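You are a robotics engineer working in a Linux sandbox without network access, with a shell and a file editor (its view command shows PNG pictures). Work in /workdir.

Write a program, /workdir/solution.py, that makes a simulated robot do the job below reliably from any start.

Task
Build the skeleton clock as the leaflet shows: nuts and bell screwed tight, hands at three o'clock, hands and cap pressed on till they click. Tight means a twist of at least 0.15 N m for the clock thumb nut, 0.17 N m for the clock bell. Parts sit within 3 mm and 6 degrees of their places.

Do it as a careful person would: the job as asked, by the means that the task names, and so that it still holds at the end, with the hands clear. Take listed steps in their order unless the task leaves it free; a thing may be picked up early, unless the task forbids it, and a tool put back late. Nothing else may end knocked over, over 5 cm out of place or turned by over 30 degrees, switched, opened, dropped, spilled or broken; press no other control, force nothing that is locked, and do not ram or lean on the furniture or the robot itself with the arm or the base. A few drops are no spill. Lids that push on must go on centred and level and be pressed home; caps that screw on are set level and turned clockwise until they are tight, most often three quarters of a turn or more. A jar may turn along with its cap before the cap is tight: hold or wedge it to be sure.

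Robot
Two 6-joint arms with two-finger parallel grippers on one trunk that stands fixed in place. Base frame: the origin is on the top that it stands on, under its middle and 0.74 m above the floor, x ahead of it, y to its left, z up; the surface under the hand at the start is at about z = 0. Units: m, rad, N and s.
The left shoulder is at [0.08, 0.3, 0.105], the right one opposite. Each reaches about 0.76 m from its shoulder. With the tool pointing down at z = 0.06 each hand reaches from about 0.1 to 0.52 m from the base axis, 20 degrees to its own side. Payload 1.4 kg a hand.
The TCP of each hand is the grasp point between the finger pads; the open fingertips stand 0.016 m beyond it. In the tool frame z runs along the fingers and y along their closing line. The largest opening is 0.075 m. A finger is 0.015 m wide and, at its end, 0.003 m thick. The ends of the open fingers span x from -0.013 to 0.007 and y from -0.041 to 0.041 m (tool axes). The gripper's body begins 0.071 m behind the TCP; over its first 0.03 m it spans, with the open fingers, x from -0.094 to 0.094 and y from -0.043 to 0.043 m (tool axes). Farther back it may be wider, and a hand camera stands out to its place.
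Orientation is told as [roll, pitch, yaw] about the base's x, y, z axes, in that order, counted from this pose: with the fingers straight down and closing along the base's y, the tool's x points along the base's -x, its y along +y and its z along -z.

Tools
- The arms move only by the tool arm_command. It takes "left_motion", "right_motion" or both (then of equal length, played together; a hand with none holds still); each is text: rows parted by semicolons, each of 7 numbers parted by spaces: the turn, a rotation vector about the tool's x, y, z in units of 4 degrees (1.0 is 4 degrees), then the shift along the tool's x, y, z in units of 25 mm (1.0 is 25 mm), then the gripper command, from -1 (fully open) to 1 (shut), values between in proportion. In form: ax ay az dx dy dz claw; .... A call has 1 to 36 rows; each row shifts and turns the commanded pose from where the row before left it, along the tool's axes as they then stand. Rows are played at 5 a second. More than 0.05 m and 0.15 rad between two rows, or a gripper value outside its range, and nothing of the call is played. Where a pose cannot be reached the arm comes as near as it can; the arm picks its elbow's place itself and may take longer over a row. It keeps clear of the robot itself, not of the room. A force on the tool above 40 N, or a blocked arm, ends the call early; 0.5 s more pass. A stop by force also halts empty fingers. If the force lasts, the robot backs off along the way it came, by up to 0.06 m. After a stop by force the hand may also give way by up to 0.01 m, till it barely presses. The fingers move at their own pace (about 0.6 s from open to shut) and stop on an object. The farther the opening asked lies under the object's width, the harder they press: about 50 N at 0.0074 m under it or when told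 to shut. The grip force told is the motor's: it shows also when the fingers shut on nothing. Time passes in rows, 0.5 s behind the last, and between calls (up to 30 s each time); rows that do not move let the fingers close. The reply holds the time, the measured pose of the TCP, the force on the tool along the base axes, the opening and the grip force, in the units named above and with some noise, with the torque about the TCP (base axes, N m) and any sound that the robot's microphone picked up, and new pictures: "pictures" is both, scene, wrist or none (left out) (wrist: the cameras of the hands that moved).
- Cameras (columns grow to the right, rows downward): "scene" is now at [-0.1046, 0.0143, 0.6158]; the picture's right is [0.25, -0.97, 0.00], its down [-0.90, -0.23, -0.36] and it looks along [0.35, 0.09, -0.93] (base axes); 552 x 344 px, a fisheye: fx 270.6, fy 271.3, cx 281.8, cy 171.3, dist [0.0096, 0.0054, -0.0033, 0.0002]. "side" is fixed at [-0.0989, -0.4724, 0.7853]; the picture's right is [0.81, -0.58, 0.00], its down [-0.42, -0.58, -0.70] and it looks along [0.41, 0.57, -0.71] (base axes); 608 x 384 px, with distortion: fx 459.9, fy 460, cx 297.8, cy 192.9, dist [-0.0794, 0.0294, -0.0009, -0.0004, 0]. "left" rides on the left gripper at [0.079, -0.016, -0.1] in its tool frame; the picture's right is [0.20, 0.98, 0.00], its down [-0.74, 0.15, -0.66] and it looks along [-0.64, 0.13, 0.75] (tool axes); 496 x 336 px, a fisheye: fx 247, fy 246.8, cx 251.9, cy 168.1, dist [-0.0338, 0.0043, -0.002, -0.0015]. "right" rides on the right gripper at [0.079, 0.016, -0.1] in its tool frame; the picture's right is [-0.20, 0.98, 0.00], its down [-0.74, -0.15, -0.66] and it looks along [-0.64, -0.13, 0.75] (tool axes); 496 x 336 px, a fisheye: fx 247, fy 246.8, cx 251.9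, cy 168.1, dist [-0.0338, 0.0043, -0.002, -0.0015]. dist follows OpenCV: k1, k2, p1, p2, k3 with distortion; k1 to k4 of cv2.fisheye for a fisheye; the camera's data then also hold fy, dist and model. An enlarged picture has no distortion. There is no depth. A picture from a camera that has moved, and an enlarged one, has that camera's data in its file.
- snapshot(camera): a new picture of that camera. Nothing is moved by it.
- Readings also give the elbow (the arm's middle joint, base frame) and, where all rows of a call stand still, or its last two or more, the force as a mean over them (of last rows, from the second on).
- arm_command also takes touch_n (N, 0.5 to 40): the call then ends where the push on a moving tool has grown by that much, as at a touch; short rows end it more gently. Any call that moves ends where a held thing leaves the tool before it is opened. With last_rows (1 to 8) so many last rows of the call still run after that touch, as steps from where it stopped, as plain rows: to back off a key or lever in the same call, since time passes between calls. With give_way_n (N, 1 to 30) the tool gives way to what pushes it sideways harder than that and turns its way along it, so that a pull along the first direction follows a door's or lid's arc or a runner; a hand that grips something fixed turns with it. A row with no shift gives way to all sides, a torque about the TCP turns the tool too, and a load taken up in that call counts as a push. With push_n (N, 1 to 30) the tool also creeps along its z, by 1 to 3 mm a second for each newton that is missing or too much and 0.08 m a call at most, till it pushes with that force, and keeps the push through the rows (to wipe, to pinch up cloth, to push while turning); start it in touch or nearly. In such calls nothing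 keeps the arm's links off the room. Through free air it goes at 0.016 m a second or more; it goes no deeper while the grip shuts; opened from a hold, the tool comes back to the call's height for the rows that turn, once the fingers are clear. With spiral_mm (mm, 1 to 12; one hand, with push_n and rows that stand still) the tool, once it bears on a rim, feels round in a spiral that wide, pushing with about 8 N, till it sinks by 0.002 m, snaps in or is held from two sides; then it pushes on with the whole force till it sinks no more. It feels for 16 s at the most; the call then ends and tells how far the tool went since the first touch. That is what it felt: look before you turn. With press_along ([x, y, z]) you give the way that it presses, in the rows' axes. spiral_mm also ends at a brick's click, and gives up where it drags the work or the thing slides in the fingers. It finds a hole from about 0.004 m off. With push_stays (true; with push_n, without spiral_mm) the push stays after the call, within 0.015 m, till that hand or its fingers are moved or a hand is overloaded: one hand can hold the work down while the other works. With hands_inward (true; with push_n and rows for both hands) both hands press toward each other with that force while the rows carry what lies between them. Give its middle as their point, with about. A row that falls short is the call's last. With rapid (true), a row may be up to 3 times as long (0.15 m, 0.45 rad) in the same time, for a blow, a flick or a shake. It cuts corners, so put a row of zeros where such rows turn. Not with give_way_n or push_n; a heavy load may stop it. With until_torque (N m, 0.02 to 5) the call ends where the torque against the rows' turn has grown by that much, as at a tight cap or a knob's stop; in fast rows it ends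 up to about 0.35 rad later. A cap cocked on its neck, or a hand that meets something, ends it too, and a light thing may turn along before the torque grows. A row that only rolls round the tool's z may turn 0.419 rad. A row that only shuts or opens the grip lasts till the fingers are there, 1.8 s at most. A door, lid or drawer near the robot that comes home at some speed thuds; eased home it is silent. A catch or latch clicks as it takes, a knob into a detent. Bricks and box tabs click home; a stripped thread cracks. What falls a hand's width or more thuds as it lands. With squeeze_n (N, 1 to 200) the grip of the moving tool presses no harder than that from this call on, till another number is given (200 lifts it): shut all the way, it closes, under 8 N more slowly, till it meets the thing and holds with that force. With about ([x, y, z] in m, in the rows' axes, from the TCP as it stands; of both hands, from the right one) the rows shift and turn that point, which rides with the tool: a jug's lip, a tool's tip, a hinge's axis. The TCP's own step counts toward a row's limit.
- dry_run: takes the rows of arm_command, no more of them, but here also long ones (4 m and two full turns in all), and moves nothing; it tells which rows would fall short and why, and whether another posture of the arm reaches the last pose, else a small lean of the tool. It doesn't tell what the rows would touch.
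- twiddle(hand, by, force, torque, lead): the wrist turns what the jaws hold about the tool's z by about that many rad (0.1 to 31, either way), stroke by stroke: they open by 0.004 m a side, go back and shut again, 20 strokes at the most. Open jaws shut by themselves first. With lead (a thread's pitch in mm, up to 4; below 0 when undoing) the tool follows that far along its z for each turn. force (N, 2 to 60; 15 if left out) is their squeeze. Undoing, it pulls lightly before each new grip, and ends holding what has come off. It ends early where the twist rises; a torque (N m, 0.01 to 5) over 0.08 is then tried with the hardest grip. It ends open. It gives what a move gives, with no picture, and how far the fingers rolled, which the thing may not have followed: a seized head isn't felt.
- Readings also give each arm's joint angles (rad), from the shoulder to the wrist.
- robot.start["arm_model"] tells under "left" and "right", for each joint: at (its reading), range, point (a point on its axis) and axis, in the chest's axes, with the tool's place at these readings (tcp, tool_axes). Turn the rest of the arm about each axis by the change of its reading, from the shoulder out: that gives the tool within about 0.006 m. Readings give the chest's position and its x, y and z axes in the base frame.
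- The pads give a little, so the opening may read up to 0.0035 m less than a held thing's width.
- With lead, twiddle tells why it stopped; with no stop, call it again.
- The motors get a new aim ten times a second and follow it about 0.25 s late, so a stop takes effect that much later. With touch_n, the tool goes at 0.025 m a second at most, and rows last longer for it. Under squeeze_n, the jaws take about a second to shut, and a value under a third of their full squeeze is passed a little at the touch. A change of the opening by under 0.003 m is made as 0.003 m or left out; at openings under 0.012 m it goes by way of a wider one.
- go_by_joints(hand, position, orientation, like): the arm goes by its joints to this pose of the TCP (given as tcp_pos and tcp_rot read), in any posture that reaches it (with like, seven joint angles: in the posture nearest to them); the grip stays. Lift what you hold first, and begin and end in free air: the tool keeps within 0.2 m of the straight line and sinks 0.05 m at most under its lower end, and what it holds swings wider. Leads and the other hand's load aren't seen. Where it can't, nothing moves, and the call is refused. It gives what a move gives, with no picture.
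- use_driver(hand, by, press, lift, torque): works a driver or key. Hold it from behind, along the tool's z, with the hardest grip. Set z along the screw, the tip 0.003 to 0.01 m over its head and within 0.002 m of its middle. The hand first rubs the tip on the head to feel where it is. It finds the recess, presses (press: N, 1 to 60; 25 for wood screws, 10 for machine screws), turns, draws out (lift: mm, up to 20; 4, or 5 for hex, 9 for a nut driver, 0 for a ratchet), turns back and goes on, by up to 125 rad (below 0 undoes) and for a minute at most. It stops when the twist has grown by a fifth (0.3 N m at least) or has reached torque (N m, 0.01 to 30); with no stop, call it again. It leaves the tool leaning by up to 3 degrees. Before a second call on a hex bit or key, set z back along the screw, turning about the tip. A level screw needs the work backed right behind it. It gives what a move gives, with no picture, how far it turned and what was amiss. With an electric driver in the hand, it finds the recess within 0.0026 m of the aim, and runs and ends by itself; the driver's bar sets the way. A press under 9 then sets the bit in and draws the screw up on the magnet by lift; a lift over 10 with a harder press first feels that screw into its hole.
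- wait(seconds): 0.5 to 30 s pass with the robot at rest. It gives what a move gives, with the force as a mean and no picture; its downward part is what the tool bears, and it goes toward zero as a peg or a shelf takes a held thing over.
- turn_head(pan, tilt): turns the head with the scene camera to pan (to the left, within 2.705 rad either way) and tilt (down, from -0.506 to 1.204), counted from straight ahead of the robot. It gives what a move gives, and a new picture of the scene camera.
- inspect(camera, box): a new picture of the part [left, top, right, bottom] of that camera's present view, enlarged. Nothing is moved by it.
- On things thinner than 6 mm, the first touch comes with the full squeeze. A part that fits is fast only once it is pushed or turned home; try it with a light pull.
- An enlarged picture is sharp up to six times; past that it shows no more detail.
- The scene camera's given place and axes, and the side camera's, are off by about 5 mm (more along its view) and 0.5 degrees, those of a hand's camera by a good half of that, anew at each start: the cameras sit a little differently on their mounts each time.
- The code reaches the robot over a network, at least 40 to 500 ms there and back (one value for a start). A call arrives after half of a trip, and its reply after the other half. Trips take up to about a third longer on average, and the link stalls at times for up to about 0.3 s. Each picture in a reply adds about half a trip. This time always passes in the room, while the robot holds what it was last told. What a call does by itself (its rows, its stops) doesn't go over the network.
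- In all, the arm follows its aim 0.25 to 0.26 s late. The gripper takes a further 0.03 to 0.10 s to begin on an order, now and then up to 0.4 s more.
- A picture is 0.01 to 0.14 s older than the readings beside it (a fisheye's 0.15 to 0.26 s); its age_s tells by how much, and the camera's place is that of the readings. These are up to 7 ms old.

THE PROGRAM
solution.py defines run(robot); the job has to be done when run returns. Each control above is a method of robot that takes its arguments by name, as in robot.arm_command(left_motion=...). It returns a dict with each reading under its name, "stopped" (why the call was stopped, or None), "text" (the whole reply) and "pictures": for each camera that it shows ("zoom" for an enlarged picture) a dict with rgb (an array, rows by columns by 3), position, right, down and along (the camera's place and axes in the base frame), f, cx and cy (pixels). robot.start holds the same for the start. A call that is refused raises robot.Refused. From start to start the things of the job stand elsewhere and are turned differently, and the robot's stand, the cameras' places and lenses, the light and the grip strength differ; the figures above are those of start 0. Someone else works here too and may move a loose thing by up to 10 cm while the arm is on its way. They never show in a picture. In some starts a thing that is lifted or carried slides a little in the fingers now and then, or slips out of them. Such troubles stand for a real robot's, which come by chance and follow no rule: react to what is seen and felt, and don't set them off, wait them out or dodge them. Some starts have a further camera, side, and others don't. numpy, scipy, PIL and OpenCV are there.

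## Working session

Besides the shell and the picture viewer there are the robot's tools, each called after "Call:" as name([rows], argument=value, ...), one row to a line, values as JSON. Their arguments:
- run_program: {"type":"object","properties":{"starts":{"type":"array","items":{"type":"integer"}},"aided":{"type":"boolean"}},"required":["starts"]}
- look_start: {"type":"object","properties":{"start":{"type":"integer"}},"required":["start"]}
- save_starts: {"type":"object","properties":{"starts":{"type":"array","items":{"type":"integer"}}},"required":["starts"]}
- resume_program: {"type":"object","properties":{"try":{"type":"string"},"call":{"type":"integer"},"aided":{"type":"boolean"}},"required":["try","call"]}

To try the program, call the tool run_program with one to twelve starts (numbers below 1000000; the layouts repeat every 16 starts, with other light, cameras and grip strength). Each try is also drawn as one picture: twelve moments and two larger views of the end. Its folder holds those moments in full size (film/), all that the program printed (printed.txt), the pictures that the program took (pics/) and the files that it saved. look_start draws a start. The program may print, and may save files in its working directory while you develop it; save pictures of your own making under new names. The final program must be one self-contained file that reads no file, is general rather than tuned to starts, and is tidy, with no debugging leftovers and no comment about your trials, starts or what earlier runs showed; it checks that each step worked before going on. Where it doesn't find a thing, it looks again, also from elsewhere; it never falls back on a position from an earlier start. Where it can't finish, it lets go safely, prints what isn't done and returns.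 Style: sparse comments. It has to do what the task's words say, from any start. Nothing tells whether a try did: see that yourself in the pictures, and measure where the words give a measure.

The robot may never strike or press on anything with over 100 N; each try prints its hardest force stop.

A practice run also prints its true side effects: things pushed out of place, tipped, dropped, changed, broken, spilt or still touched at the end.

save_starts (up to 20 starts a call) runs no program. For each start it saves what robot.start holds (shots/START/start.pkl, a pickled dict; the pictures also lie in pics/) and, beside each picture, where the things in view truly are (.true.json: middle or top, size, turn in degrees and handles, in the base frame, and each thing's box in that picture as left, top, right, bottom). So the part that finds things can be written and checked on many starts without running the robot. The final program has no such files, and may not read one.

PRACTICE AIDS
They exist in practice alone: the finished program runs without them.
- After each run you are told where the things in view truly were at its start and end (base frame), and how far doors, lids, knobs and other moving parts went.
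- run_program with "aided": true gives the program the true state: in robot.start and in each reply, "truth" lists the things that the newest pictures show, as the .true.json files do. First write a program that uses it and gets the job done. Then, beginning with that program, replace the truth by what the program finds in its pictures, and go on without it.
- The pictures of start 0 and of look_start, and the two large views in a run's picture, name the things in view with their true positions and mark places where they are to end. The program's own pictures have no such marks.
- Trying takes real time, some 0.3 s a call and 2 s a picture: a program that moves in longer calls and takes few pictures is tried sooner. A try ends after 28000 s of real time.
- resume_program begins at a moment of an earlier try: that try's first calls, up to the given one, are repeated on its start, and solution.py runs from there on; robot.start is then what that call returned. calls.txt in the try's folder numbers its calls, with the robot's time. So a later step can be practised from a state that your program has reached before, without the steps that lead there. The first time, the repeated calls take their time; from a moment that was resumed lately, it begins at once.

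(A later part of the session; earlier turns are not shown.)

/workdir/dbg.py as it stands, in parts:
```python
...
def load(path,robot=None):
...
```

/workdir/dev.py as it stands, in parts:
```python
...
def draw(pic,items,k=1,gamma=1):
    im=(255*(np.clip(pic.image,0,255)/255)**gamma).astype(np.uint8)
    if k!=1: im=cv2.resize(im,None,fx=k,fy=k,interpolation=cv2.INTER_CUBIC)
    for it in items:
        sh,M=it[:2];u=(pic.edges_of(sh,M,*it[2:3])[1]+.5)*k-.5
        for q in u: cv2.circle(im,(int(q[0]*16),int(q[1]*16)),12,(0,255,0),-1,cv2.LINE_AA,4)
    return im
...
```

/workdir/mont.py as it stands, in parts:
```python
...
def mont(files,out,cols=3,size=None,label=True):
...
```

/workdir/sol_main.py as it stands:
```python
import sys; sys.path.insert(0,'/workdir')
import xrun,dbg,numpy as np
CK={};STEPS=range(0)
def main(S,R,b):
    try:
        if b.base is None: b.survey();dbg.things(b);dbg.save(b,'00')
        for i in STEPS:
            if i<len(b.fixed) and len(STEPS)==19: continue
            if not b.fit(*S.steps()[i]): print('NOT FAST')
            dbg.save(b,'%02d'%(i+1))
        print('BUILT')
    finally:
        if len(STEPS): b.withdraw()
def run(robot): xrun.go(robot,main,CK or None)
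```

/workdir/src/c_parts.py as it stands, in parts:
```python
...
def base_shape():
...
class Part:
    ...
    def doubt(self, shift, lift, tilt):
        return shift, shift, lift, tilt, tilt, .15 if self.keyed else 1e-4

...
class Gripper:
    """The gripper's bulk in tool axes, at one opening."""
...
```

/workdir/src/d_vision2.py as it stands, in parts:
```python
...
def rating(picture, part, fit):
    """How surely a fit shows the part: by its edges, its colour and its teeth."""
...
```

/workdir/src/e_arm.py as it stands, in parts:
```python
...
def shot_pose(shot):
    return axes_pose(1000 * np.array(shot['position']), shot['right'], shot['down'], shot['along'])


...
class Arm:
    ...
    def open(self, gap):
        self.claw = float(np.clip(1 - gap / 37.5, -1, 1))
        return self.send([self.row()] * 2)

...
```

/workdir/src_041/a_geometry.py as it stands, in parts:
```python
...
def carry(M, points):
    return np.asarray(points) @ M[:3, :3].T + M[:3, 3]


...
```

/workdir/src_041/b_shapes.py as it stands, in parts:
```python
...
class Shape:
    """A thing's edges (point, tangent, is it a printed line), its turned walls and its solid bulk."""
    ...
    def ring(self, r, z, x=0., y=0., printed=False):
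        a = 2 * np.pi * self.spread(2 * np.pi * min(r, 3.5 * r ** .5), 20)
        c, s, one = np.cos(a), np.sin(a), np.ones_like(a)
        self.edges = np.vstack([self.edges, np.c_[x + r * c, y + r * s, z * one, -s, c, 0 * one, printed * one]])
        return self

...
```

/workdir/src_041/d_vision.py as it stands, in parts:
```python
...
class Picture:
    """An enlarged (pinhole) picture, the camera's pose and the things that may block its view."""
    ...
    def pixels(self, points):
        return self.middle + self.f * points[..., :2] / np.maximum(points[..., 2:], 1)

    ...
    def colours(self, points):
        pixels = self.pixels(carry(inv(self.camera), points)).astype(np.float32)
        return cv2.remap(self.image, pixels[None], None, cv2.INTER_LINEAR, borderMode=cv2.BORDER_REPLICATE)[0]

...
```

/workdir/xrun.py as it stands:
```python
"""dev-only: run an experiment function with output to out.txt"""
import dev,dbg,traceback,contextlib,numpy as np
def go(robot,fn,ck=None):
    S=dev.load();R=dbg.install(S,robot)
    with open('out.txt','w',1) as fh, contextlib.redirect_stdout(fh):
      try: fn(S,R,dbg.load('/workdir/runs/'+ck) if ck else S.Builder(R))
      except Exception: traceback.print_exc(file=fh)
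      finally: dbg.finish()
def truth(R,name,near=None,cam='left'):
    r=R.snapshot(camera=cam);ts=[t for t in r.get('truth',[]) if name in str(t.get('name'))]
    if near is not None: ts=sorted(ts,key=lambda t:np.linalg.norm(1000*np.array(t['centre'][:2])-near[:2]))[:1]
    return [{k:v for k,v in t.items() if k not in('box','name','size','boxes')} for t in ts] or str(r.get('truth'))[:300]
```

Call:
run_program(starts=[64,65,66,67,68,69,70,71], aided=true)

```text
start 64: the program ran to its end; ended at 243 s after 142 calls; force stops 0; side effects: none; picture: runs/042_start64/film.png
truly, at the start (base frame, m): spring barrel middle [0.433, 0.533, 0.008], turned -98.0 degrees; large brass wheel middle [0.451, 0.261, 0.017], turned -78.0 degrees; copper wheel middle [0.313, 0.51, 0.019], turned 5.0 degrees; steel escape wheel middle [0.487, 0.342, 0.021], turned 39.0 degrees; blue anchor middle [0.357, 0.374, 0.031], turned -57.0 degrees; clock pillar middle [0.568, 0.379, 0.022], turned -91.0 degrees; clock pillar middle [0.123, 0.189, 0.022], turned -168.0 degrees; clock pillar middle [0.301, 0.44, 0.032], turned 16.0 degrees; clock pillar middle [0.325, 0.243, 0.022], turned 53.0 degrees; front plate middle [0.399, -0.049, 0.014], turned -88.0 degrees; enamel clock face middle [0.44, -0.238, 0.015], turned -83.0 degrees; clock thumb nut middle [0.234, -0.008, 0.007], turned -46.0 degrees; clock thumb nut middle [0.255, -0.058, 0.007], turned -97.0 degrees; clock thumb nut middle [0.149, -0.14, 0.007], turned 91.0 degrees; clock thumb nut middle [0.196, -0.174, 0.007], turned 27.0 degrees; short hour hand middle [0.217, -0.106, 0.005], turned -90.0 degrees
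truly, at the end (base frame, m): spring barrel middle [0.433, 0.533, 0.008], turned -98.0 degrees; large brass wheel middle [0.451, 0.261, 0.017], turned -78.0 degrees; copper wheel middle [0.313, 0.51, 0.019], turned 5.0 degrees; steel escape wheel middle [0.487, 0.342, 0.021], turned 39.0 degrees; blue anchor middle [0.357, 0.374, 0.031], turned -57.0 degrees; clock pillar middle [0.568, 0.379, 0.022], turned -91.0 degrees; clock pillar middle [0.123, 0.189, 0.022], turned -168.0 degrees; clock pillar middle [0.301, 0.44, 0.032], turned 16.0 degrees; clock pillar middle [0.325, 0.243, 0.022], turned 53.0 degrees; front plate middle [0.399, -0.049, 0.014], turned -88.0 degrees; enamel clock face middle [0.44, -0.238, 0.015], turned -83.0 degrees; clock thumb nut middle [0.234, -0.008, 0.007], turned -46.0 degrees; clock thumb nut middle [0.255, -0.058, 0.007], turned -97.0 degrees; clock thumb nut middle [0.149, -0.14, 0.007], turned 91.0 degrees; clock thumb nut middle [0.196, -0.174, 0.007], turned 27.0 degrees; short hour hand middle [0.217, -0.106, 0.005], turned -90.0 degrees

start 65: the program ran to its end; ended at 305 s after 150 calls; force stops 0; side effects: none; picture: runs/042_start65/film.png
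truly, at the start (base frame, m): spring barrel middle [0.391, 0.449, 0.018], turned -68.0 degrees; large brass wheel middle [0.473, 0.346, 0.017], turned 117.0 degrees; copper wheel middle [0.5, 0.552, 0.019], turned 25.0 degrees; steel escape wheel middle [0.056, 0.441, 0.021], turned -34.0 degrees; blue anchor middle [0.274, 0.414, 0.031], turned -64.0 degrees; clock pillar middle [0.417, 0.523, 0.032], turned -146.0 degrees; clock pillar middle [0.462, 0.42, 0.022], turned -85.0 degrees; clock pillar middle [0.133, 0.589, 0.022], turned -105.0 degrees; clock pillar middle [0.357, 0.346, 0.032], turned -78.0 degrees; front plate middle [0.405, -0.009, 0.014], turned -80.0 degrees; enamel clock face middle [0.43, -0.199, 0.015], turned -102.0 degrees; clock thumb nut middle [0.159, 0.108, 0.007], turned 180.0 degrees; clock thumb nut middle [0.146, 0.01, 0.007], turned -115.0 degrees; clock thumb nut middle [0.154, -0.037, 0.007], turned 11.0 degrees; clock thumb nut middle [0.24, -0.042, 0.007], turned -111.0 degrees; short hour hand middle [0.236, -0.18, 0.005], turned -76.0 degrees
truly, at the end (base frame, m): spring barrel middle [0.391, 0.449, 0.018], turned -68.0 degrees; large brass wheel middle [0.473, 0.346, 0.017], turned 117.0 degrees; copper wheel middle [0.5, 0.552, 0.019], turned 25.0 degrees; steel escape wheel middle [0.056, 0.441, 0.021], turned -34.0 degrees; blue anchor middle [0.274, 0.414, 0.031], turned -64.0 degrees; clock pillar middle [0.417, 0.523, 0.032], turned -146.0 degrees; clock pillar middle [0.462, 0.42, 0.022], turned -85.0 degrees; clock pillar middle [0.133, 0.589, 0.022], turned -105.0 degrees; clock pillar middle [0.357, 0.346, 0.032], turned -78.0 degrees; front plate middle [0.405, -0.009, 0.014], turned -80.0 degrees;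 enamel clock face middle [0.43, -0.199, 0.015], turned -102.0 degrees; clock thumb nut middle [0.159, 0.108, 0.007], turned 180.0 degrees; clock thumb nut middle [0.146, 0.01, 0.007], turned -115.0 degrees; clock thumb nut middle [0.154, -0.037, 0.007], turned 11.0 degrees; clock thumb nut middle [0.24, -0.042, 0.007], turned -111.0 degrees; short hour hand middle [0.236, -0.18, 0.005], turned -76.0 degrees

start 66: the program ran to its end; ended at 366 s after 164 calls; force stops 0; side effects: none; picture: runs/042_start66/film.png
truly, at the start (base frame, m): spring barrel middle [0.358, 0.515, 0.018], turned -60.0 degrees; large brass wheel middle [0.452, 0.653, 0.017], turned 89.0 degrees; copper wheel middle [0.26, 0.367, 0.029], turned 115.0 degrees; steel escape wheel middle [0.375, 0.639, 0.021], turned 96.0 degrees; blue anchor middle [0.342, 0.094, 0.021], turned -132.0 degrees; clock pillar middle [0.444, 0.59, 0.022], turned 1.0 degrees; clock pillar middle [0.454, 0.354, 0.022], turned 88.0 degrees; clock pillar middle [0.463, 0.409, 0.022], turned 108.0 degrees; clock pillar middle [0.452, 0.502, 0.022], turned -134.0 degrees; front plate middle [0.411, 0.049, 0.014], turned -95.0 degrees; enamel clock face middle [0.434, -0.103, 0.015], turned -76.0 degrees; clock thumb nut middle [0.273, 0.062, 0.007], turned 11.0 degrees; clock thumb nut middle [0.182, 0.038, 0.007], turned -171.0 degrees; clock thumb nut middle [0.037, 0.088, 0.007], turned -77.0 degrees; clock thumb nut middle [0.239, 0.012, 0.007], turned -49.0 degrees; short hour hand middle [0.257, -0.079, 0.005], turned -23.0 degrees
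truly, at the end (base frame, m): spring barrel middle [0.358, 0.515, 0.018], turned -60.0 degrees; large brass wheel middle [0.452, 0.653, 0.017], turned 89.0 degrees; copper wheel middle [0.26, 0.367, 0.029], turned 115.0 degrees; steel escape wheel middle [0.375, 0.639, 0.021], turned 96.0 degrees; blue anchor middle [0.342, 0.094, 0.021], turned -132.0 degrees; clock pillar middle [0.444, 0.59, 0.022], turned 1.0 degrees; clock pillar middle [0.454, 0.354, 0.022], turned 88.0 degrees; clock pillar middle [0.463, 0.409, 0.022], turned 108.0 degrees; clock pillar middle [0.452, 0.502, 0.022], turned -134.0 degrees; front plate middle [0.411, 0.049, 0.014], turned -95.0 degrees; enamel clock face middle [0.434, -0.103, 0.015], turned -76.0 degrees; clock thumb nut middle [0.273, 0.062, 0.007], turned 11.0 degrees; clock thumb nut middle [0.182, 0.038, 0.007], turned -171.0 degrees; clock thumb nut middle [0.037, 0.088, 0.007], turned -77.0 degrees; clock thumb nut middle [0.239, 0.012, 0.007], turned -49.0 degrees; short hour hand middle [0.257, -0.079, 0.005], turned -23.0 degrees

start 67: the program ran to its end; ended at 308 s after 154 calls; force stops 0; side effects: none; picture: runs/042_start67/film.png
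truly, at the start (base frame, m): spring barrel middle [0.363, 0.442, 0.018], turned 140.0 degrees; large brass wheel middle [0.446, 0.336, 0.027], turned -58.0 degrees; copper wheel middle [0.158, 0.318, 0.019], turned 79.0 degrees; steel escape wheel middle [0.178, 0.513, 0.021], turned -100.0 degrees; blue anchor middle [0.118, 0.182, 0.021], turned 65.0 degrees; clock pillar middle [0.252, 0.34, 0.032], turned -96.0 degrees; clock pillar middle [0.439, 0.254, 0.022], turned -130.0 degrees; clock pillar middle [0.343, 0.35, 0.032], turned -69.0 degrees; clock pillar middle [0.343, 0.27, 0.008], turned 0.0 degrees; front plate middle [0.356, -0.048, 0.014], turned -94.0 degrees; enamel clock face middle [0.431, -0.261, 0.01], turned -172.0 degrees; clock thumb nut middle [0.22, -0.031, 0.007], turned 130.0 degrees; clock thumb nut middle [0.057, 0.079, 0.007], turned 124.0 degrees; clock thumb nut middle [0.228, -0.196, 0.007], turned -115.0 degrees; clock thumb nut middle [0.116, -0.159, 0.007], turned -32.0 degrees; short hour hand middle [0.212, -0.08, 0.005], turned 12.0 degrees
truly, at the end (base frame, m): spring barrel middle [0.363, 0.442, 0.018], turned 140.0 degrees; large brass wheel middle [0.446, 0.336, 0.027], turned -58.0 degrees; copper wheel middle [0.158, 0.318, 0.019], turned 79.0 degrees; steel escape wheel middle [0.178, 0.513, 0.021], turned -100.0 degrees; blue anchor middle [0.118, 0.182, 0.021], turned 65.0 degrees; clock pillar middle [0.252, 0.34, 0.032], turned -96.0 degrees; clock pillar middle [0.439, 0.254, 0.022], turned -130.0 degrees; clock pillar middle [0.343, 0.35, 0.032], turned -69.0 degrees; clock pillar middle [0.343, 0.27, 0.008], turned 0.0 degrees; front plate middle [0.356, -0.048, 0.014], turned -94.0 degrees; enamel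 clock face middle [0.431, -0.261, 0.01], turned -172.0 degrees; clock thumb nut middle [0.22, -0.031, 0.007], turned 130.0 degrees; clock thumb nut middle [0.057, 0.079, 0.007], turned 124.0 degrees; clock thumb nut middle [0.228, -0.196, 0.007], turned -115.0 degrees; clock thumb nut middle [0.116, -0.159, 0.007], turned -32.0 degrees; short hour hand middle [0.212, -0.08, 0.005], turned 12.0 degrees

start 68: the program ran to its end; ended at 269 s after 151 calls; force stops 0; side effects: none; picture: runs/042_start68/film.png
truly, at the start (base frame, m): spring barrel middle [0.466, 0.549, 0.008], turned -134.0 degrees; large brass wheel middle [0.071, 0.131, 0.017], turned -91.0 degrees; copper wheel middle [0.245, 0.428, 0.029], turned -79.0 degrees; steel escape wheel middle [0.244, 0.344, 0.031], turned -173.0 degrees; blue anchor middle [0.488, 0.402, 0.021], turned -163.0 degrees; clock pillar middle [0.374, 0.415, 0.032], turned -134.0 degrees; clock pillar middle [0.124, 0.416, 0.022], turned 125.0 degrees; clock pillar middle [0.227, 0.284, 0.032], turned -46.0 degrees; clock pillar middle [0.195, 0.538, 0.022], turned -9.0 degrees; front plate middle [0.402, -0.056, 0.014], turned -85.0 degrees; enamel clock face middle [0.418, -0.23, 0.015], turned -75.0 degrees; clock thumb nut middle [0.261, 0.011, 0.007], turned -77.0 degrees; clock thumb nut middle [0.197, -0.074, 0.007], turned 118.0 degrees; clock thumb nut middle [0.222, -0.126, 0.007], turned 64.0 degrees; clock thumb nut middle [0.047, -0.126, 0.007], turned -112.0 degrees; short hour hand middle [0.301, -0.228, 0.005], turned -87.0 degrees
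truly, at the end (base frame, m): spring barrel middle [0.466, 0.549, 0.008], turned -134.0 degrees; large brass wheel middle [0.071, 0.131, 0.017], turned -91.0 degrees; copper wheel middle [0.245, 0.428, 0.029], turned -79.0 degrees; steel escape wheel middle [0.244, 0.344, 0.031], turned -173.0 degrees; blue anchor middle [0.488, 0.402, 0.021], turned -163.0 degrees; clock pillar middle [0.374, 0.415, 0.032], turned -134.0 degrees; clock pillar middle [0.124, 0.416, 0.022], turned 125.0 degrees; clock pillar middle [0.227, 0.284, 0.032], turned -46.0 degrees; clock pillar middle [0.195, 0.538, 0.022], turned -9.0 degrees; front plate middle [0.402, -0.056, 0.014], turned -85.0 degrees; enamel clock face middle [0.418, -0.23, 0.015], turned -75.0 degrees; clock thumb nut middle [0.261, 0.011, 0.007], turned -77.0 degrees; clock thumb nut middle [0.197, -0.074, 0.007], turned 118.0 degrees; clock thumb nut middle [0.222, -0.126, 0.007], turned 64.0 degrees; clock thumb nut middle [0.047, -0.126, 0.007], turned -112.0 degrees; short hour hand middle [0.301, -0.228, 0.005], turned -87.0 degrees

start 69: the program ran to its end; ended at 350 s after 176 calls; force stops 0; side effects: none; picture: runs/042_start69/film.png
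truly, at the start (base frame, m): spring barrel middle [0.274, 0.519, 0.008], turned 80.0 degrees; large brass wheel middle [0.174, 0.284, 0.017], turned -20.0 degrees; copper wheel middle [0.122, 0.411, 0.019], turned -8.0 degrees; steel escape wheel middle [0.539, 0.474, 0.021], turned 23.0 degrees; blue anchor middle [0.277, 0.368, 0.031], turned -56.0 degrees; clock pillar middle [0.349, 0.59, 0.022], turned -111.0 degrees; clock pillar middle [0.353, 0.409, 0.032], turned -94.0 degrees; clock pillar middle [0.437, 0.302, 0.032], turned -4.0 degrees; clock pillar middle [0.381, 0.541, 0.022], turned -10.0 degrees; front plate middle [0.38, -0.055, 0.014], turned -90.0 degrees; enamel clock face middle [0.424, -0.231, 0.015], turned -102.0 degrees; clock thumb nut middle [0.094, 0.131, 0.007], turned 161.0 degrees; clock thumb nut middle [0.174, -0.079, 0.007], turned 45.0 degrees; clock thumb nut middle [0.204, -0.139, 0.007], turned -9.0 degrees; clock thumb nut middle [0.144, -0.13, 0.007], turned 125.0 degrees; short hour hand middle [0.206, -0.209, 0.005], turned -109.0 degrees
truly, at the end (base frame, m): spring barrel middle [0.274, 0.519, 0.008], turned 80.0 degrees; large brass wheel middle [0.174, 0.284, 0.017], turned -20.0 degrees; copper wheel middle [0.122, 0.411, 0.019], turned -8.0 degrees; steel escape wheel middle [0.539, 0.474, 0.021], turned 23.0 degrees; blue anchor middle [0.277, 0.368, 0.031], turned -56.0 degrees; clock pillar middle [0.349, 0.59, 0.022], turned -111.0 degrees; clock pillar middle [0.353, 0.409, 0.032], turned -94.0 degrees; clock pillar middle [0.437, 0.302, 0.032], turned -4.0 degrees; clock pillar middle [0.381, 0.541, 0.022], turned -10.0 degrees; front plate middle [0.38, -0.055, 0.014], turned -90.0 degrees; enamel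 clock face middle [0.424, -0.231, 0.015], turned -102.0 degrees; clock thumb nut middle [0.094, 0.131, 0.007], turned 161.0 degrees; clock thumb nut middle [0.174, -0.079, 0.007], turned 45.0 degrees; clock thumb nut middle [0.204, -0.139, 0.007], turned -9.0 degrees; clock thumb nut middle [0.144, -0.13, 0.007], turned 125.0 degrees; short hour hand middle [0.206, -0.209, 0.005], turned -109.0 degrees

start 70: the program ran to its end; ended at 306 s after 151 calls; force stops 0; side effects: none; picture: runs/042_start70/film.png
truly, at the start (base frame, m): spring barrel middle [0.367, 0.535, 0.008], turned 173.0 degrees; large brass wheel middle [0.467, 0.405, 0.017], turned 83.0 degrees; copper wheel middle [0.453, 0.318, 0.019], turned -136.0 degrees; steel escape wheel middle [0.258, 0.518, 0.021], turned -83.0 degrees; blue anchor middle [0.112, 0.467, 0.021], turned -16.0 degrees; clock pillar middle [0.037, 0.467, 0.022], turned -33.0 degrees; clock pillar middle [0.145, 0.201, 0.022], turned 55.0 degrees; clock pillar middle [0.35, 0.312, 0.032], turned 131.0 degrees; clock pillar middle [0.272, 0.251, 0.032], turned -31.0 degrees; front plate middle [0.381, -0.047, 0.014], turned -87.0 degrees; enamel clock face middle [0.414, -0.248, 0.015], turned -84.0 degrees; clock thumb nut middle [0.115, 0.032, 0.007], turned 43.0 degrees; clock thumb nut middle [0.164, 0.056, 0.007], turned -147.0 degrees; clock thumb nut middle [0.188, -0.011, 0.007], turned -99.0 degrees; clock thumb nut middle [0.059, -0.071, 0.007], turned 68.0 degrees; short hour hand middle [0.173, -0.119, 0.005], turned -156.0 degrees
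truly, at the end (base frame, m): spring barrel middle [0.367, 0.535, 0.008], turned 173.0 degrees; large brass wheel middle [0.467, 0.405, 0.017], turned 83.0 degrees; copper wheel middle [0.453, 0.318, 0.019], turned -136.0 degrees; steel escape wheel middle [0.258, 0.518, 0.021], turned -83.0 degrees; blue anchor middle [0.112, 0.467, 0.021], turned -16.0 degrees; clock pillar middle [0.037, 0.467, 0.022], turned -33.0 degrees; clock pillar middle [0.145, 0.201, 0.022], turned 55.0 degrees; clock pillar middle [0.35, 0.312, 0.032], turned 131.0 degrees; clock pillar middle [0.272, 0.251, 0.032], turned -31.0 degrees; front plate middle [0.381, -0.047, 0.014], turned -87.0 degrees; enamel clock face middle [0.414, -0.248, 0.015], turned -84.0 degrees; clock thumb nut middle [0.115, 0.032, 0.007], turned 43.0 degrees; clock thumb nut middle [0.164, 0.056, 0.007], turned -147.0 degrees; clock thumb nut middle [0.188, -0.011, 0.007], turned -99.0 degrees; clock thumb nut middle [0.059, -0.071, 0.007], turned 68.0 degrees; short hour hand middle [0.173, -0.119, 0.005], turned -156.0 degrees

start 71: the program ran to its end; ended at 365 s after 175 calls; force stops 0; side effects: none; picture: runs/042_start71/film.png
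truly, at the start (base frame, m): spring barrel middle [0.206, 0.618, 0.008], turned 86.0 degrees; large brass wheel middle [0.397, 0.544, 0.027], turned 21.0 degrees; copper wheel middle [0.077, 0.449, 0.019], turned -34.0 degrees; steel escape wheel middle [0.364, 0.375, 0.031], turned 158.0 degrees; blue anchor middle [0.356, 0.098, 0.021], turned -134.0 degrees; clock pillar middle [-0.002, 0.486, 0.022], turned -71.0 degrees; clock pillar middle [0.305, 0.622, 0.022], turned 66.0 degrees; clock pillar middle [0.295, 0.491, 0.032], turned -90.0 degrees; clock pillar middle [0.146, 0.211, 0.022], turned 24.0 degrees; front plate middle [0.39, 0.057, 0.014], turned -91.0 degrees; enamel clock face middle [0.502, -0.087, 0.011], turned -167.0 degrees; clock thumb nut middle [0.22, 0.067, 0.007], turned 143.0 degrees; clock thumb nut middle [0.104, 0.131, 0.007], turned -48.0 degrees; clock thumb nut middle [0.113, -0.01, 0.007], turned -119.0 degrees; clock thumb nut middle [0.227, 0.017, 0.007], turned 67.0 degrees; short hour hand middle [0.248, -0.084, 0.005], turned 52.0 degrees
truly, at the end (base frame, m): spring barrel middle [0.206, 0.618, 0.008], turned 86.0 degrees; large brass wheel middle [0.397, 0.544, 0.027], turned 21.0 degrees; copper wheel middle [0.155, 0.483, 0.02], turned -73.0 degrees; steel escape wheel middle [0.364, 0.375, 0.031], turned 158.0 degrees; blue anchor middle [0.356, 0.098, 0.021], turned -134.0 degrees; clock pillar middle [-0.002, 0.486, 0.022], turned -71.0 degrees; clock pillar middle [0.305, 0.622, 0.022], turned 66.0 degrees; clock pillar middle [0.295, 0.491, 0.032], turned -90.0 degrees; clock pillar middle [0.146, 0.211, 0.022], turned 24.0 degrees; front plate middle [0.39, 0.057, 0.014], turned -91.0 degrees; enamel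 clock face middle [0.502, -0.087, 0.011], turned -167.0 degrees; clock thumb nut middle [0.22, 0.067, 0.007], turned 143.0 degrees; clock thumb nut middle [0.104, 0.131, 0.007], turned -48.0 degrees; clock thumb nut middle [0.113, -0.01, 0.007], turned -119.0 degrees; clock thumb nut middle [0.227, 0.017, 0.007], turned 67.0 degrees; short hour hand middle [0.248, -0.084, 0.005], turned 52.0 degrees
```

```bash
cd /workdir
for s in 64 65 66 67 68 69 70 71; do echo == $s; grep -v "_examine\|_plate" runs/042_start$s/out.txt | cut -c1-420 | head -14; done
```

```text
== 64
overlook 0.85 [304.8 127.1  25.4] -0.3
overlook 0.82 [550.  120.8  -2. ] -0.39
calibrated left 9 spread 0.87 tips 0.94 [ 0.  -0.4  0.4  0.9 -0.3  0.2  0.3  0.4  1.2  0.2 -1.5  0.   0.3  0.1 -1.   1.8  1.7 -0.2 -0.4] [23.9 -2.5 -1.9]
   no go: there is no clear way
   no go: there is no clear way
overlook 0.88 [397.5 -52.4  13. ] 1.74
calibrated right 7 spread 0.94 tips 0.98 [-0.5 -0.6  0.1 -0.3 -0.2  0.   0.4  0.   0.1  0.2  0.5 -1.4 -0.4 -0.5 -0.1 -0.2  0.4 -0.  -0.4] [ 5.2 -0.4 -2. ]
   no go: there is no clear way
anc0.84(373,374) bar0.96(443,529) bel0.74(497,423) bra0.99(460,257) cap0.91(127,-254) cop0.96(323,507) dia0.89(447,-241) esc1.02(497,339) fro0.82(399,-52) hou0.86(226,-97) min0.91(324,-170) pil0.87(579,372) pil0.85(335,240) pil0.79(312,438) pil0.89(132,186) thu0.86(158,-141) thu0.86(244,-10) thu0.82(265,-61) thu0.90(201,-175)
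== checkpoint 00 142 t=175 cpu=52
BUILT
== 65
overlook 0.80 [295.9 189.6  37.7] -0.07
overlook 0.81 [537.7 170.4  10.5] -1.19
calibrated left 9 spread 0.74 tips 0.98 [-0.1 -0.4 -0.1 -0.   0.2  1.7 -0.   0.4  1.   0.2  0.3 -0.  -0.8 -0.3  0.6 -0.6 -0.   0.6 -0.4] [-0.3  8.6 -2.1]
   no go: there is no clear way
   no go: there is no clear way
   no go: there is no clear way
   no go: there is no clear way
overlook 0.88 [396.7  -1.3  22.7] 10.28
calibrated right 6 spread 0.81 tips 0.95 [ 0.  -0.4  0.1  0.3 -0.1 -0.1  0.1 -0.3  0.4  0.   0.5  0.8 -0.2 -0.5  0.3 -0.8  0.3  0.7 -0.4] [ 4.1  9.8 -2.1]
   no go: there is no clear way
anc0.82(277,427) bar0.91(389,460) bel0.74(578,423) bra0.98(473,357) cap0.75(131,-148,174°) cop0.94(498,563) dia0.94(432,-190) esc0.99(53,450) fro0.89(397,-1) hou0.90(235,-160) min0.90(223,-83) pil0.87(130,600) pil0.87(460,431) pil0.78(418,536) pil0.76(357,356) thu0.90(242,-33) thu0.82(148,14) thu0.81(160,116) thu0.75(155,-30)
== checkpoint 00 150 t=190 cpu=60
BUILT
== 66
overlook 0.86 [290.4 238.8  22.6] 0.65
overlook 0.71 [529.1 232.7  -5.4] 0.74
calibrated left 9 spread 0.72 tips 0.97 [-0.3 -0.6  0.  -0.4  0.3  1.2  0.2  0.2  0.7  0.3  0.8 -1.2  0.1  0.5  0.7  1.2 -0.6  0.4 -0.3] [-8.8  5.6 -1.5]
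   no go: there is no clear way
   no go: there is no clear way
   no go: there is no clear way
   no go: there is no clear way
overlook 0.87 [397.8  59.9   9.2] -4.17
calibrated right 7 spread 0.90 tips 0.96 [ 0.2 -0.3 -0.2  0.2 -0.3  1.8  0.  -0.   0.7 -0.   0.3  1.1  0.5 -0.1 -0.7 -0.   0.2  0.3 -1. ] [ 2.6  4.5 -4.9]
anc0.71(344,99) bar0.94(350,524) bel0.80(531,515) bra0.89(443,663) cap0.86(213,-50) cop0.96(253,376) dia0.88(434,-93) esc0.95(365,650) fro0.85(399,60) hou0.88(246,-66) min0.91(307,-89) pil0.89(444,513) pil0.83(435,600) pil0.82(456,420) pil0.81(448,364) thu0.86(33,93) thu0.85(269,70) thu0.85(179,44) thu0.79(237,19)
== checkpoint 00 164 t=365 cpu=68
BUILT
== 67
overlook 0.83 [292.1 137.3  30.6] 0.28
overlook 0.74 [523.7  77.8   1.5] 1.23
calibrated left 9 spread 0.80 tips 0.97 [-0.6 -0.6  0.2 -0.3 -0.7  2.1  0.2  0.1  0.6  0.3  0.3 -0.2  0.1 -0.3 -0.2  0.7 -0.4  0.7 -0.4] [-6.1  9.2 -1.8]
   no go: there is no clear way
   no go: there is no clear way
   no go: there is no clear way
   no go: there is no clear way
   STOP (130, 75, 280) -0.3 q [ 1.7  -0.15  1.83  1.39  1.6  -0.05] elbow 9.0 tip [ 29. 103. 138.] goal [ 1.55  0.21  1.45  1.39  1.61 -0.05] least 5 [[0.0617, 0.3191, 0.3661]]
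   no go: a pose is out of reach
overlook 0.91 [344.1 -40.1  17. ] -4.19
calibrated right 7 spread 0.80 tips 0.98 [ 0.5 -0.3 -0.2  0.2  0.5 -1.4  0.6  0.2  0.8  0.3 -0.1 -0.4  1.3  0.1  0.2 -0.   0.1  0.7 -0. ] [ 2.   9.4 -0.2]
   no go: there is no clear way
anc0.78(111,190) bar0.99(357,448) bel0.72(597,402) bra1.03(441,343) cap0.93(141,-209) cop1.05(151,322) dia0.88(429,-251,9°) esc1.03(171,517) fro0.89(345,-39) hou0.88(199,-76) min0.87(325,-151) pil0.77(114,-151,6°) pil0.89(435,261) pil0.84(337,356) pil0.74(247,346) thu0.90(227,-189) thu0.85(219,-24) thu0.81(56,85)
== checkpoint 00 154 t=177 cpu=95
== 68
overlook 0.88 [288.9 126.2  23. ] 0.26
overlook 0.83 [520.4  17.4  -5.5] -1.48
calibrated left 9 spread 0.68 tips 0.94 [-0.  -0.3 -0.1 -0.2  0.2 -0.1  0.2  0.2  1.   0.6 -0.5  0.  -1.2  0.4  0.   0.2 -0.7 -0.4 -0.3] [-9.7 -5.7 -1.3]
   no go: there is no clear way
   no go: there is no clear way
   no go: there is no clear way
   no go: there is no clear way
overlook 0.90 [387.  -60.9   9.2] 5.67
calibrated right 7 spread 0.84 tips 0.98 [ 0.2 -0.   0.1  0.3  0.2 -0.4  0.   0.   0.1  0.4 -0.8 -0.3  1.2 -1.3  0.6 -0.6 -0.  -0.2 -0.1] [-0.5 -3.3 -0.3]
   no go: there is no clear way
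anc0.75(482,393) bar0.93(458,544) bel0.79(494,281) bra0.94(65,125) cap0.90(313,-277) cop0.80(238,424) dia0.89(413,-234) esc0.89(237,340) fro0.78(387,-60) hou0.84(295,-221) min0.82(275,-74) pil0.79(223,281) pil0.79(187,533) pil0.77(115,411) pil0.71(370,414) thu0.83(192,-80) thu0.80(41,-133) thu0.75(255,6) thu0.72(217,-130)
== checkpoint 00 151 t=269 cpu=63
BUILT
== 69
overlook 0.84 [301.8 132.4  21.5] -0.48
overlook 0.58 [509.4  94.   -1.8] -0.79
calibrated left 9 spread 0.86 tips 0.93 [-0.3 -0.3 -0.3 -1.  -0.9 -1.2  0.  -0.   0.7  0.5  0.9 -0.9 -1.4 -1.  -0.4  0.3 -0.5  0.2 -0.7] [-7.6  2.8 -3.5]
   no go: there is no clear way
   no go: there is no clear way
   no go: there is no clear way
   no go: there is no clear way
overlook 0.94 [375.3 -53.2   7.4] -0.53
calibrated right 7 spread 0.79 tips 0.95 [-0.  -0.5 -0.2 -0.5  0.9  0.6  0.1  0.2  0.4  0.4 -0.1 -0.2  0.1  0.3 -0.7  0.1 -0.3  0.6  0. ] [-4.   8.1  0. ]
   no go: there is no clear way
bar0.84(279,516) bel0.61(622,376) bra0.82(179,285) cap0.80(103,-152,176°) cop0.79(128,414) dia0.90(428,-230) esc0.94(547,472) fro0.82(376,-53) hou0.90(215,-195) min0.89(293,-159) pil0.79(358,410) pil0.79(387,540) pil0.76(355,586) pil0.76(442,303) thu0.69(103,132) thu0.89(210,-136) thu0.88(149,-126) thu0.87(179,-75)
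== checkpoint 00 176 t=339 cpu=87
BUILT
== 70
overlook 0.81 [296.9 126.6  33.8] 0.27
overlook 0.78 [530.8 193.5   8.8] -0.94
calibrated left 9 spread 0.72 tips 0.95 [-0.3 -0.5 -0.  -0.2 -0.1 -0.   0.1  0.1  0.7  0.4 -0.3 -0.8  0.1 -0.6 -0.   0.  -0.1 -0.4 -0.5] [-1.4 -5.9 -2.7]
   no go: there is no clear way
   no go: there is no clear way
   no go: there is no clear way
   no go: there is no clear way
   STOP (130, 75, 280) -0.1 q [ 1.68 -0.16  1.83  1.39  1.57  0.  ] elbow 6.0 tip [ 35.  89. 141.] goal [1.54 0.22 1.45 1.39 1.57 0.01] least 5 [[0.0621, 0.3211, 0.3659]]
   no go: a pose is out of reach
overlook 0.88 [373.3 -51.2  23.1] 3.69
calibrated right 7 spread 0.89 tips 0.96 [ 0.4 -0.2  0.3  0.6  0.4  1.8  0.3 -0.2  1.   0.4 -0.6 -0.2 -0.5 -1.3 -1.  -0.5  0.9 -0.3  0.1] [11.9 -3.8  0.3]
   no go: there is no clear way
anc0.78(113,466) bar1.01(366,531) bel0.78(536,504) bra1.03(467,402) cap0.83(215,-184) cop1.03(454,315) dia0.84(418,-251) esc1.00(257,513) fro0.88(374,-50) hou0.76(187,-116) min0.81(297,-179) pil0.82(273,247) pil0.83(146,197) pil0.82(349,307) pil0.83(36,460) thu0.82(117,27) thu0.80(166,51) thu0.77(189,-15) thu0.70(63,-76)
== checkpoint 00 151 t=306 cpu=62
== 71
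overlook 0.86 [293.  232.6  20.5] -0.36
overlook 0.71 [519.1 204.9   4.4] -0.99
calibrated left 9 spread 0.72 tips 0.97 [ 0.5 -0.6 -0.1 -0.2  0.4  2.1  0.1  0.5  1.   0.3 -0.1 -0.3 -0.3 -0.3  0.5 -0.2 -0.2  0.3 -0.3] [-3.5  4.8 -1.6]
   no go: there is no clear way
   no go: there is no clear way
   no go: there is no clear way
   no go: there is no clear way
   TRUE 37 copper wheel [155 483  20] tilt 145 yaw -73.0
overlook 0.90 [376.8  59.3   5.8] -1.52
calibrated right 7 spread 1.15 tips 0.98 [ 0.  -0.1 -0.   0.2  0.7  0.2 -0.2  0.3  0.5  0.4 -0.3 -0.1 -0.8 -1.4  0.8 -0.5 -0.1  0.4 -0.4] [-1.9  5.9 -2. ]
anc0.69(358,95) bar0.81(205,620) bel0.65(550,476) bra0.84(396,547) cap0.84(178,-10) cop0.91(152,486,144°) dia0.93(500,-85,4°) esc0.86(364,377) fro0.76(378,59) hou0.90(239,-88) min0.90(343,-93) pil0.83(306,626) pil0.76(-4,491) pil0.76(144,213) pil0.75(294,494) thu0.72(225,20) thu0.68(102,133) thu0.71(111,-8) thu0.71(218,68)
== checkpoint 00 175 t=365 cpu=110
BUILT
```

```bash
cd /workdir; for s in 65 67 69; do grep "_examine" runs/042_start$s/out.txt | uniq | cut -c1-100; echo; done; ls runs/042_start69/pics | wc -l;  ls runs/042_start69/pics | tail -3; cat mont.py
```

```text
   0150_examine cap 0.75/0 [-7.1 2.9 15.4 -177.1 0.3 6.5] tilt175

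   0148_examine pillar 0.77/0 [7.5 5.0 -3.7 -5.1 -4.8 134.6] tilt6
   0154_examine dial 0.88/0 [-4.4 -1.3 3.6 -0.9 0.9 0.5] tilt10

   0151_examine anchor 0.48/0 [-1.9 0.0 4.1 0.7 -0.6 0.6] tilt2
   0157_examine pillar 0.79/0 [-0.6 0.4 -0.1 -0.1 -0.5 0.0] tilt0
   0163_examine thumb  0.69/0 [-0.3 -0.4 -0.0 0.4 0.9 45.2] tilt2
   0169_examine bell 0.61/0 [-1.8 1.7 1.1 -0.5 0.4 -0.0] tilt0
   0176_examine cap 0.80/0 [-1.0 -0.3 15.4 -174.9 0.1 -1.6] tilt176

184
207_zoom.png
209_zoom.json
209_zoom.png
import sys
from PIL import Image, ImageDraw
def mont(files,out,cols=3,size=None,label=True):
    ims=[Image.open(f).convert('RGB') if isinstance(f,str) else Image.fromarray(f) for f in files]
    if size:
        ims=[im.resize((size,int(im.size[1]*size/im.size[0])),Image.LANCZOS) for im in ims]
    w=max(i.size[0] for i in ims);h=max(i.size[1] for i in ims)
    rows=(len(ims)+cols-1)//cols
    W=Image.new('RGB',(w*min(cols,len(ims)),h*rows))
    d=ImageDraw.Draw(W)
    for i,im in enumerate(ims):
        W.paste(im,((i%cols)*w,(i//cols)*h))
        if label and isinstance(files[i],str): d.text(((i%cols)*w+3,(i//cols)*h+2),files[i].split('/')[-1][:-4],fill=(255,255,0))
    W.save(out)
if __name__=='__main__':
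    out=sys.argv[1];cols=int(sys.argv[2]);size=int(sys.argv[3])
    mont(sys.argv[4:],out,cols,size or None)
```

```bash
cd /workdir; cat > ex.py <<'E'
"""montage of logged fits: ex.py out run:call[:name] ..."""
import sys,pickle,dev,cv2,numpy as np,mont
S=dev.load();P={p.name:p for p in S.LOOSE+[S.PLATE]}
def pic(e):
    p=S.Picture(dict(rgb=cv2.imdecode(e['png'],1),f=e['f'],cx=e['cx'],cy=e['cy']),e['camera'],[(S.Gripper(e['gap']),e['tool'])] if e['tool'] is not None else []);p.grey=e['grey'];return p
def ents(a):
    r,n,*k=a.split(':');return [e for e in pickle.load(open(f'runs/{r}/fits.pkl','rb')) if e['n']==int(n) and (not k or e['name']==k[0])]
if __name__=='__main__':
    ims=[]
    for a in sys.argv[3:]:
        for e in ents(a):
            p=pic(e);part=P.get(e['part'])
            im=dev.draw(p,[(part.shape if part else S.base_shape(),e['pose'])],gamma=.75)
            if part and part.reach<30:
                c=p.pixels(S.carry(S.inv(p.camera)@e['pose'],[0,0,part.height/2])).astype(int);h=int((part.reach+12)*p.f/np.linalg.norm(e['pose'][:3,3]-p.camera[:3,3]))
                c=c.clip(h,p.size-h);im=im[max(c[1]-h,0):c[1]+h,max(c[0]-h,0):c[0]+h]
            ims.append(im)
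    mont.mont(ims,sys.argv[1],int(sys.argv[2]),260)
E
python ex.py v/a.png 6 042_start65:150 042_start69:176 042_start67:148 042_start69:151 042_start69:169 042_start69:163
```

```text
(no output)
```

View /workdir/v/a.png

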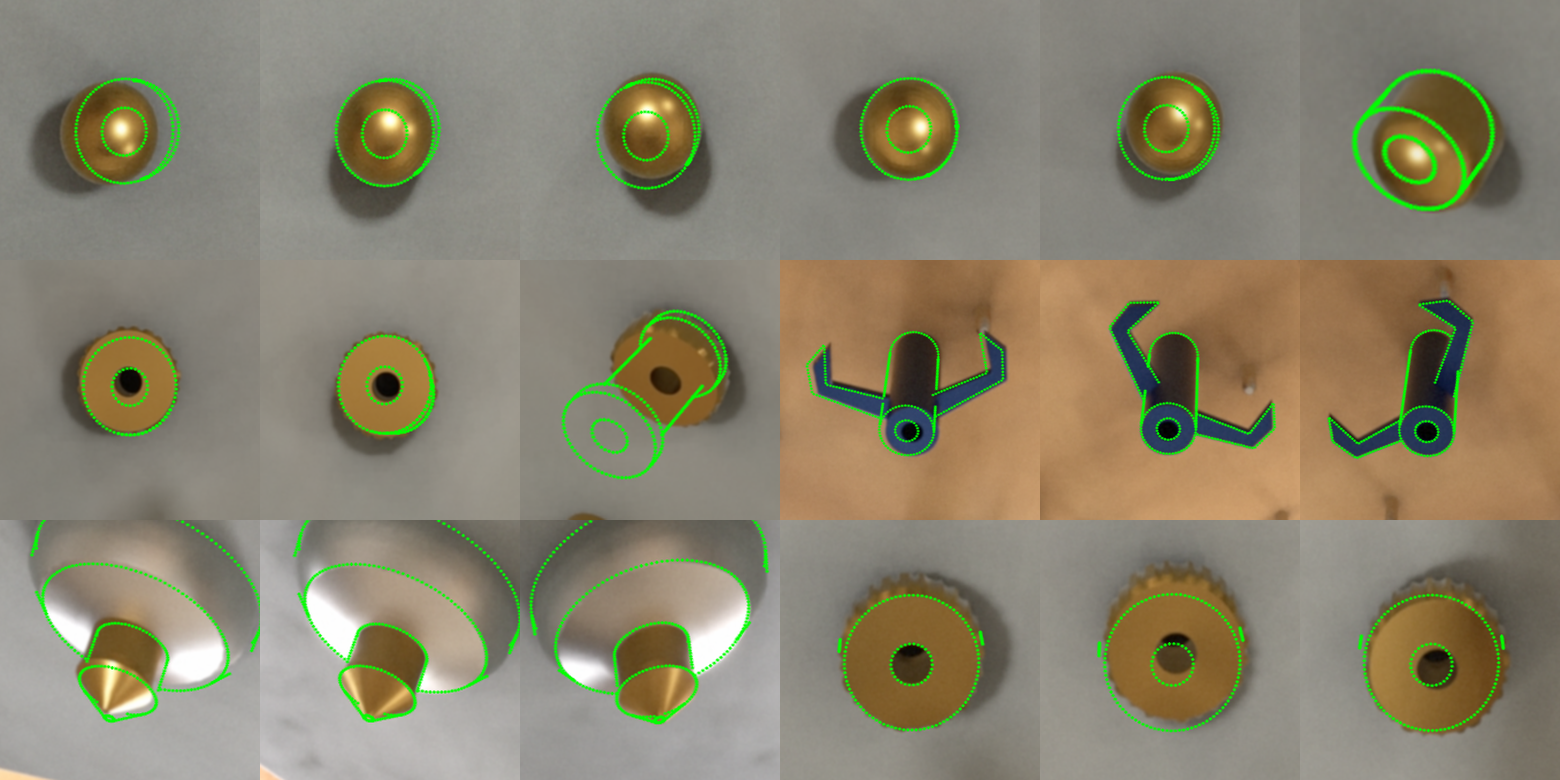

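```bash
cd /workdir; cat runs/042_start69/pics/100_zoom.json | head -c 700; echo; sed -n 30,36p runs/042_start69/calls.txt; cat > tl.py <<'E'
"""offline pictures of a run"""
import dev,dbg,glob,json,numpy as np,cv2
S=dev.load()
def ck(run,k='00'): return dbg.load(sorted(glob.glob(f'/workdir/runs/{run}/ck_{k}_*'))[0])
def pics(run,b):
    out=[]
    for f in sorted(glob.glob(f'/workdir/runs/{run}/pics/*_zoom.json'),key=lambda f:int(f.split('/')[-1].split('_')[0])):
        j=json.load(open(f));j['rgb']=cv2.imread(f[:-4]+'png')[...,::-1].copy();M=S.shot_pose(j)
        if M[2,3]>450: continue
        best=None
        for arm in b.left,b.right:
            pass
        out.append((f,j,M))
    return out
E
```

```text
{"position": [0.3379, 0.3116, 0.2369], "right": [-0.3478, 0.9376, -0.0005], "down": [0.58, 0.2155, 0.7856], "along": [0.7366, 0.273, -0.6187], "f": 491.1, "cx": 244.6, "cy": 444.8, "age_s": 0.191}
30 61.2 s inspect
31 69.7 s arm_command
32 69.9 s inspect
33 73.3 s arm_command
34 73.5 s inspect
35 76.7 s arm_command
36 76.9 s inspect
```

```bash
cd /workdir; cat > /tmp/c.py <<'E'
from ex import *
import glob
for f in sorted(glob.glob('runs/042_*/fits.pkl')):
  for e in pickle.load(open(f,'rb')):
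    if e['name']!='examine' or e['part'] not in('blue anchor','anchor','bell'): continue
    p=pic(e);part=P[e['part']];fit=S.Fit(part.shape,e['pose'],[p],part.doubt(1,1,.025),1)
    def col(r,z):
        c=np.median(p.colours(S.carry(fit.pose,S.Shape(3.).ring(r,z).edges[:,:3])),0)/p.grey;return '%s w%.2f l%.2f'%(c.round(2),(c[0]-c[2])/c.sum(),c.sum())
    print(f[9:16],e['n'],part.name,'%.2f %.2f r%.2f'%(fit.score,fit.weakest,S.rating(p,part,fit)),p.grey.round(),col(4,28) if part is S.ANCHOR else col(15,14),col(5,42) if part is S.ANCHOR else '')
E
python /tmp/c.py
```

```text
start66 143 anchor 0.70 0.65 r0.70 [106. 101.  91.] [0.18 0.19 0.27] w-0.15 l0.64 [0.14 0.21 0.45] w-0.39 l0.81
start66 143 anchor 0.71 0.61 r0.71 [106. 101.  91.] [0.12 0.15 0.22] w-0.21 l0.49 [0.15 0.24 0.51] w-0.41 l0.90
start66 143 anchor 0.64 0.44 r0.61 [106. 101.  91.] [0.11 0.16 0.31] w-0.36 l0.58 [0.11 0.17 0.37] w-0.39 l0.65
start68 151 anchor 0.68 0.64 r0.68 [133. 127. 116.] [0.07 0.11 0.3 ] w-0.48 l0.48 [0.16 0.23 0.44] w-0.34 l0.83
start68 151 anchor 0.73 0.58 r0.73 [133. 127. 116.] [0.04 0.08 0.22] w-0.50 l0.34 [0.12 0.17 0.33] w-0.34 l0.62
start68 151 anchor 0.77 0.69 r0.77 [133. 127. 116.] [0.05 0.11 0.26] w-0.50 l0.42 [0.05 0.08 0.16] w-0.38 l0.29
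start69 151 anchor 0.74 0.64 r0.49 [125. 121. 111.] [0.23 0.18 0.17] w0.10 l0.59 [0.24 0.37 0.73] w-0.37 l1.34
start69 151 anchor 0.68 0.65 r0.43 [125. 121. 111.] [0.2  0.18 0.17] w0.05 l0.56 [0.19 0.31 0.63] w-0.38 l1.13
start69 151 anchor 0.72 0.62 r0.47 [125. 121. 111.] [0.16 0.15 0.17] w-0.01 l0.48 [0.17 0.27 0.55] w-0.39 l0.98
start69 169 bell 0.57 0.52 r0.57 [125. 121. 111.] [1.28 1.13 1.02] w0.08 l3.43 
start69 169 bell 0.61 0.58 r0.61 [125. 121. 111.] [1.28 1.16 1.06] w0.06 l3.51 
start69 169 bell 0.61 0.52 r0.61 [125. 121. 111.] [1.17 1.07 0.96] w0.06 l3.19 
start70 151 anchor 0.77 0.65 r0.77 [103. 100.  94.] [0.08 0.16 0.41] w-0.51 l0.65 [0.08 0.15 0.39] w-0.52 l0.62
start70 151 anchor 0.79 0.74 r0.79 [103. 100.  94.] [0.17 0.29 0.53] w-0.37 l0.98 [0.17 0.29 0.66] w-0.43 l1.12
start70 151 anchor 0.72 0.55 r0.71 [103. 100.  94.] [0.11 0.21 0.43] w-0.42 l0.75 [0.11 0.22 0.56] w-0.50 l0.88
start71 143 anchor 0.67 0.56 r0.67 [110. 108. 100.] [0.12 0.14 0.23] w-0.21 l0.50 [0.09 0.17 0.4 ] w-0.47 l0.66
start71 143 anchor 0.71 0.66 r0.71 [110. 108. 100.] [0.09 0.12 0.2 ] w-0.29 l0.41 [0.16 0.27 0.59] w-0.43 l1.02
start71 143 anchor 0.61 0.50 r0.61 [110. 108. 100.] [0.11 0.14 0.16] w-0.13 l0.41 [0.09 0.15 0.35] w-0.44 l0.59
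start71 161 bell 0.63 0.53 r0.63 [110. 108. 100.] [0.99 0.88 0.73] w0.10 l2.59 
start71 161 bell 0.16 0.08 r0.16 [110. 108. 100.] [1.04 0.85 0.8 ] w0.09 l2.70 
start71 161 bell 0.67 0.58 r0.67 [110. 108. 100.] [0.9  0.79 0.73] w0.07 l2.42 
```

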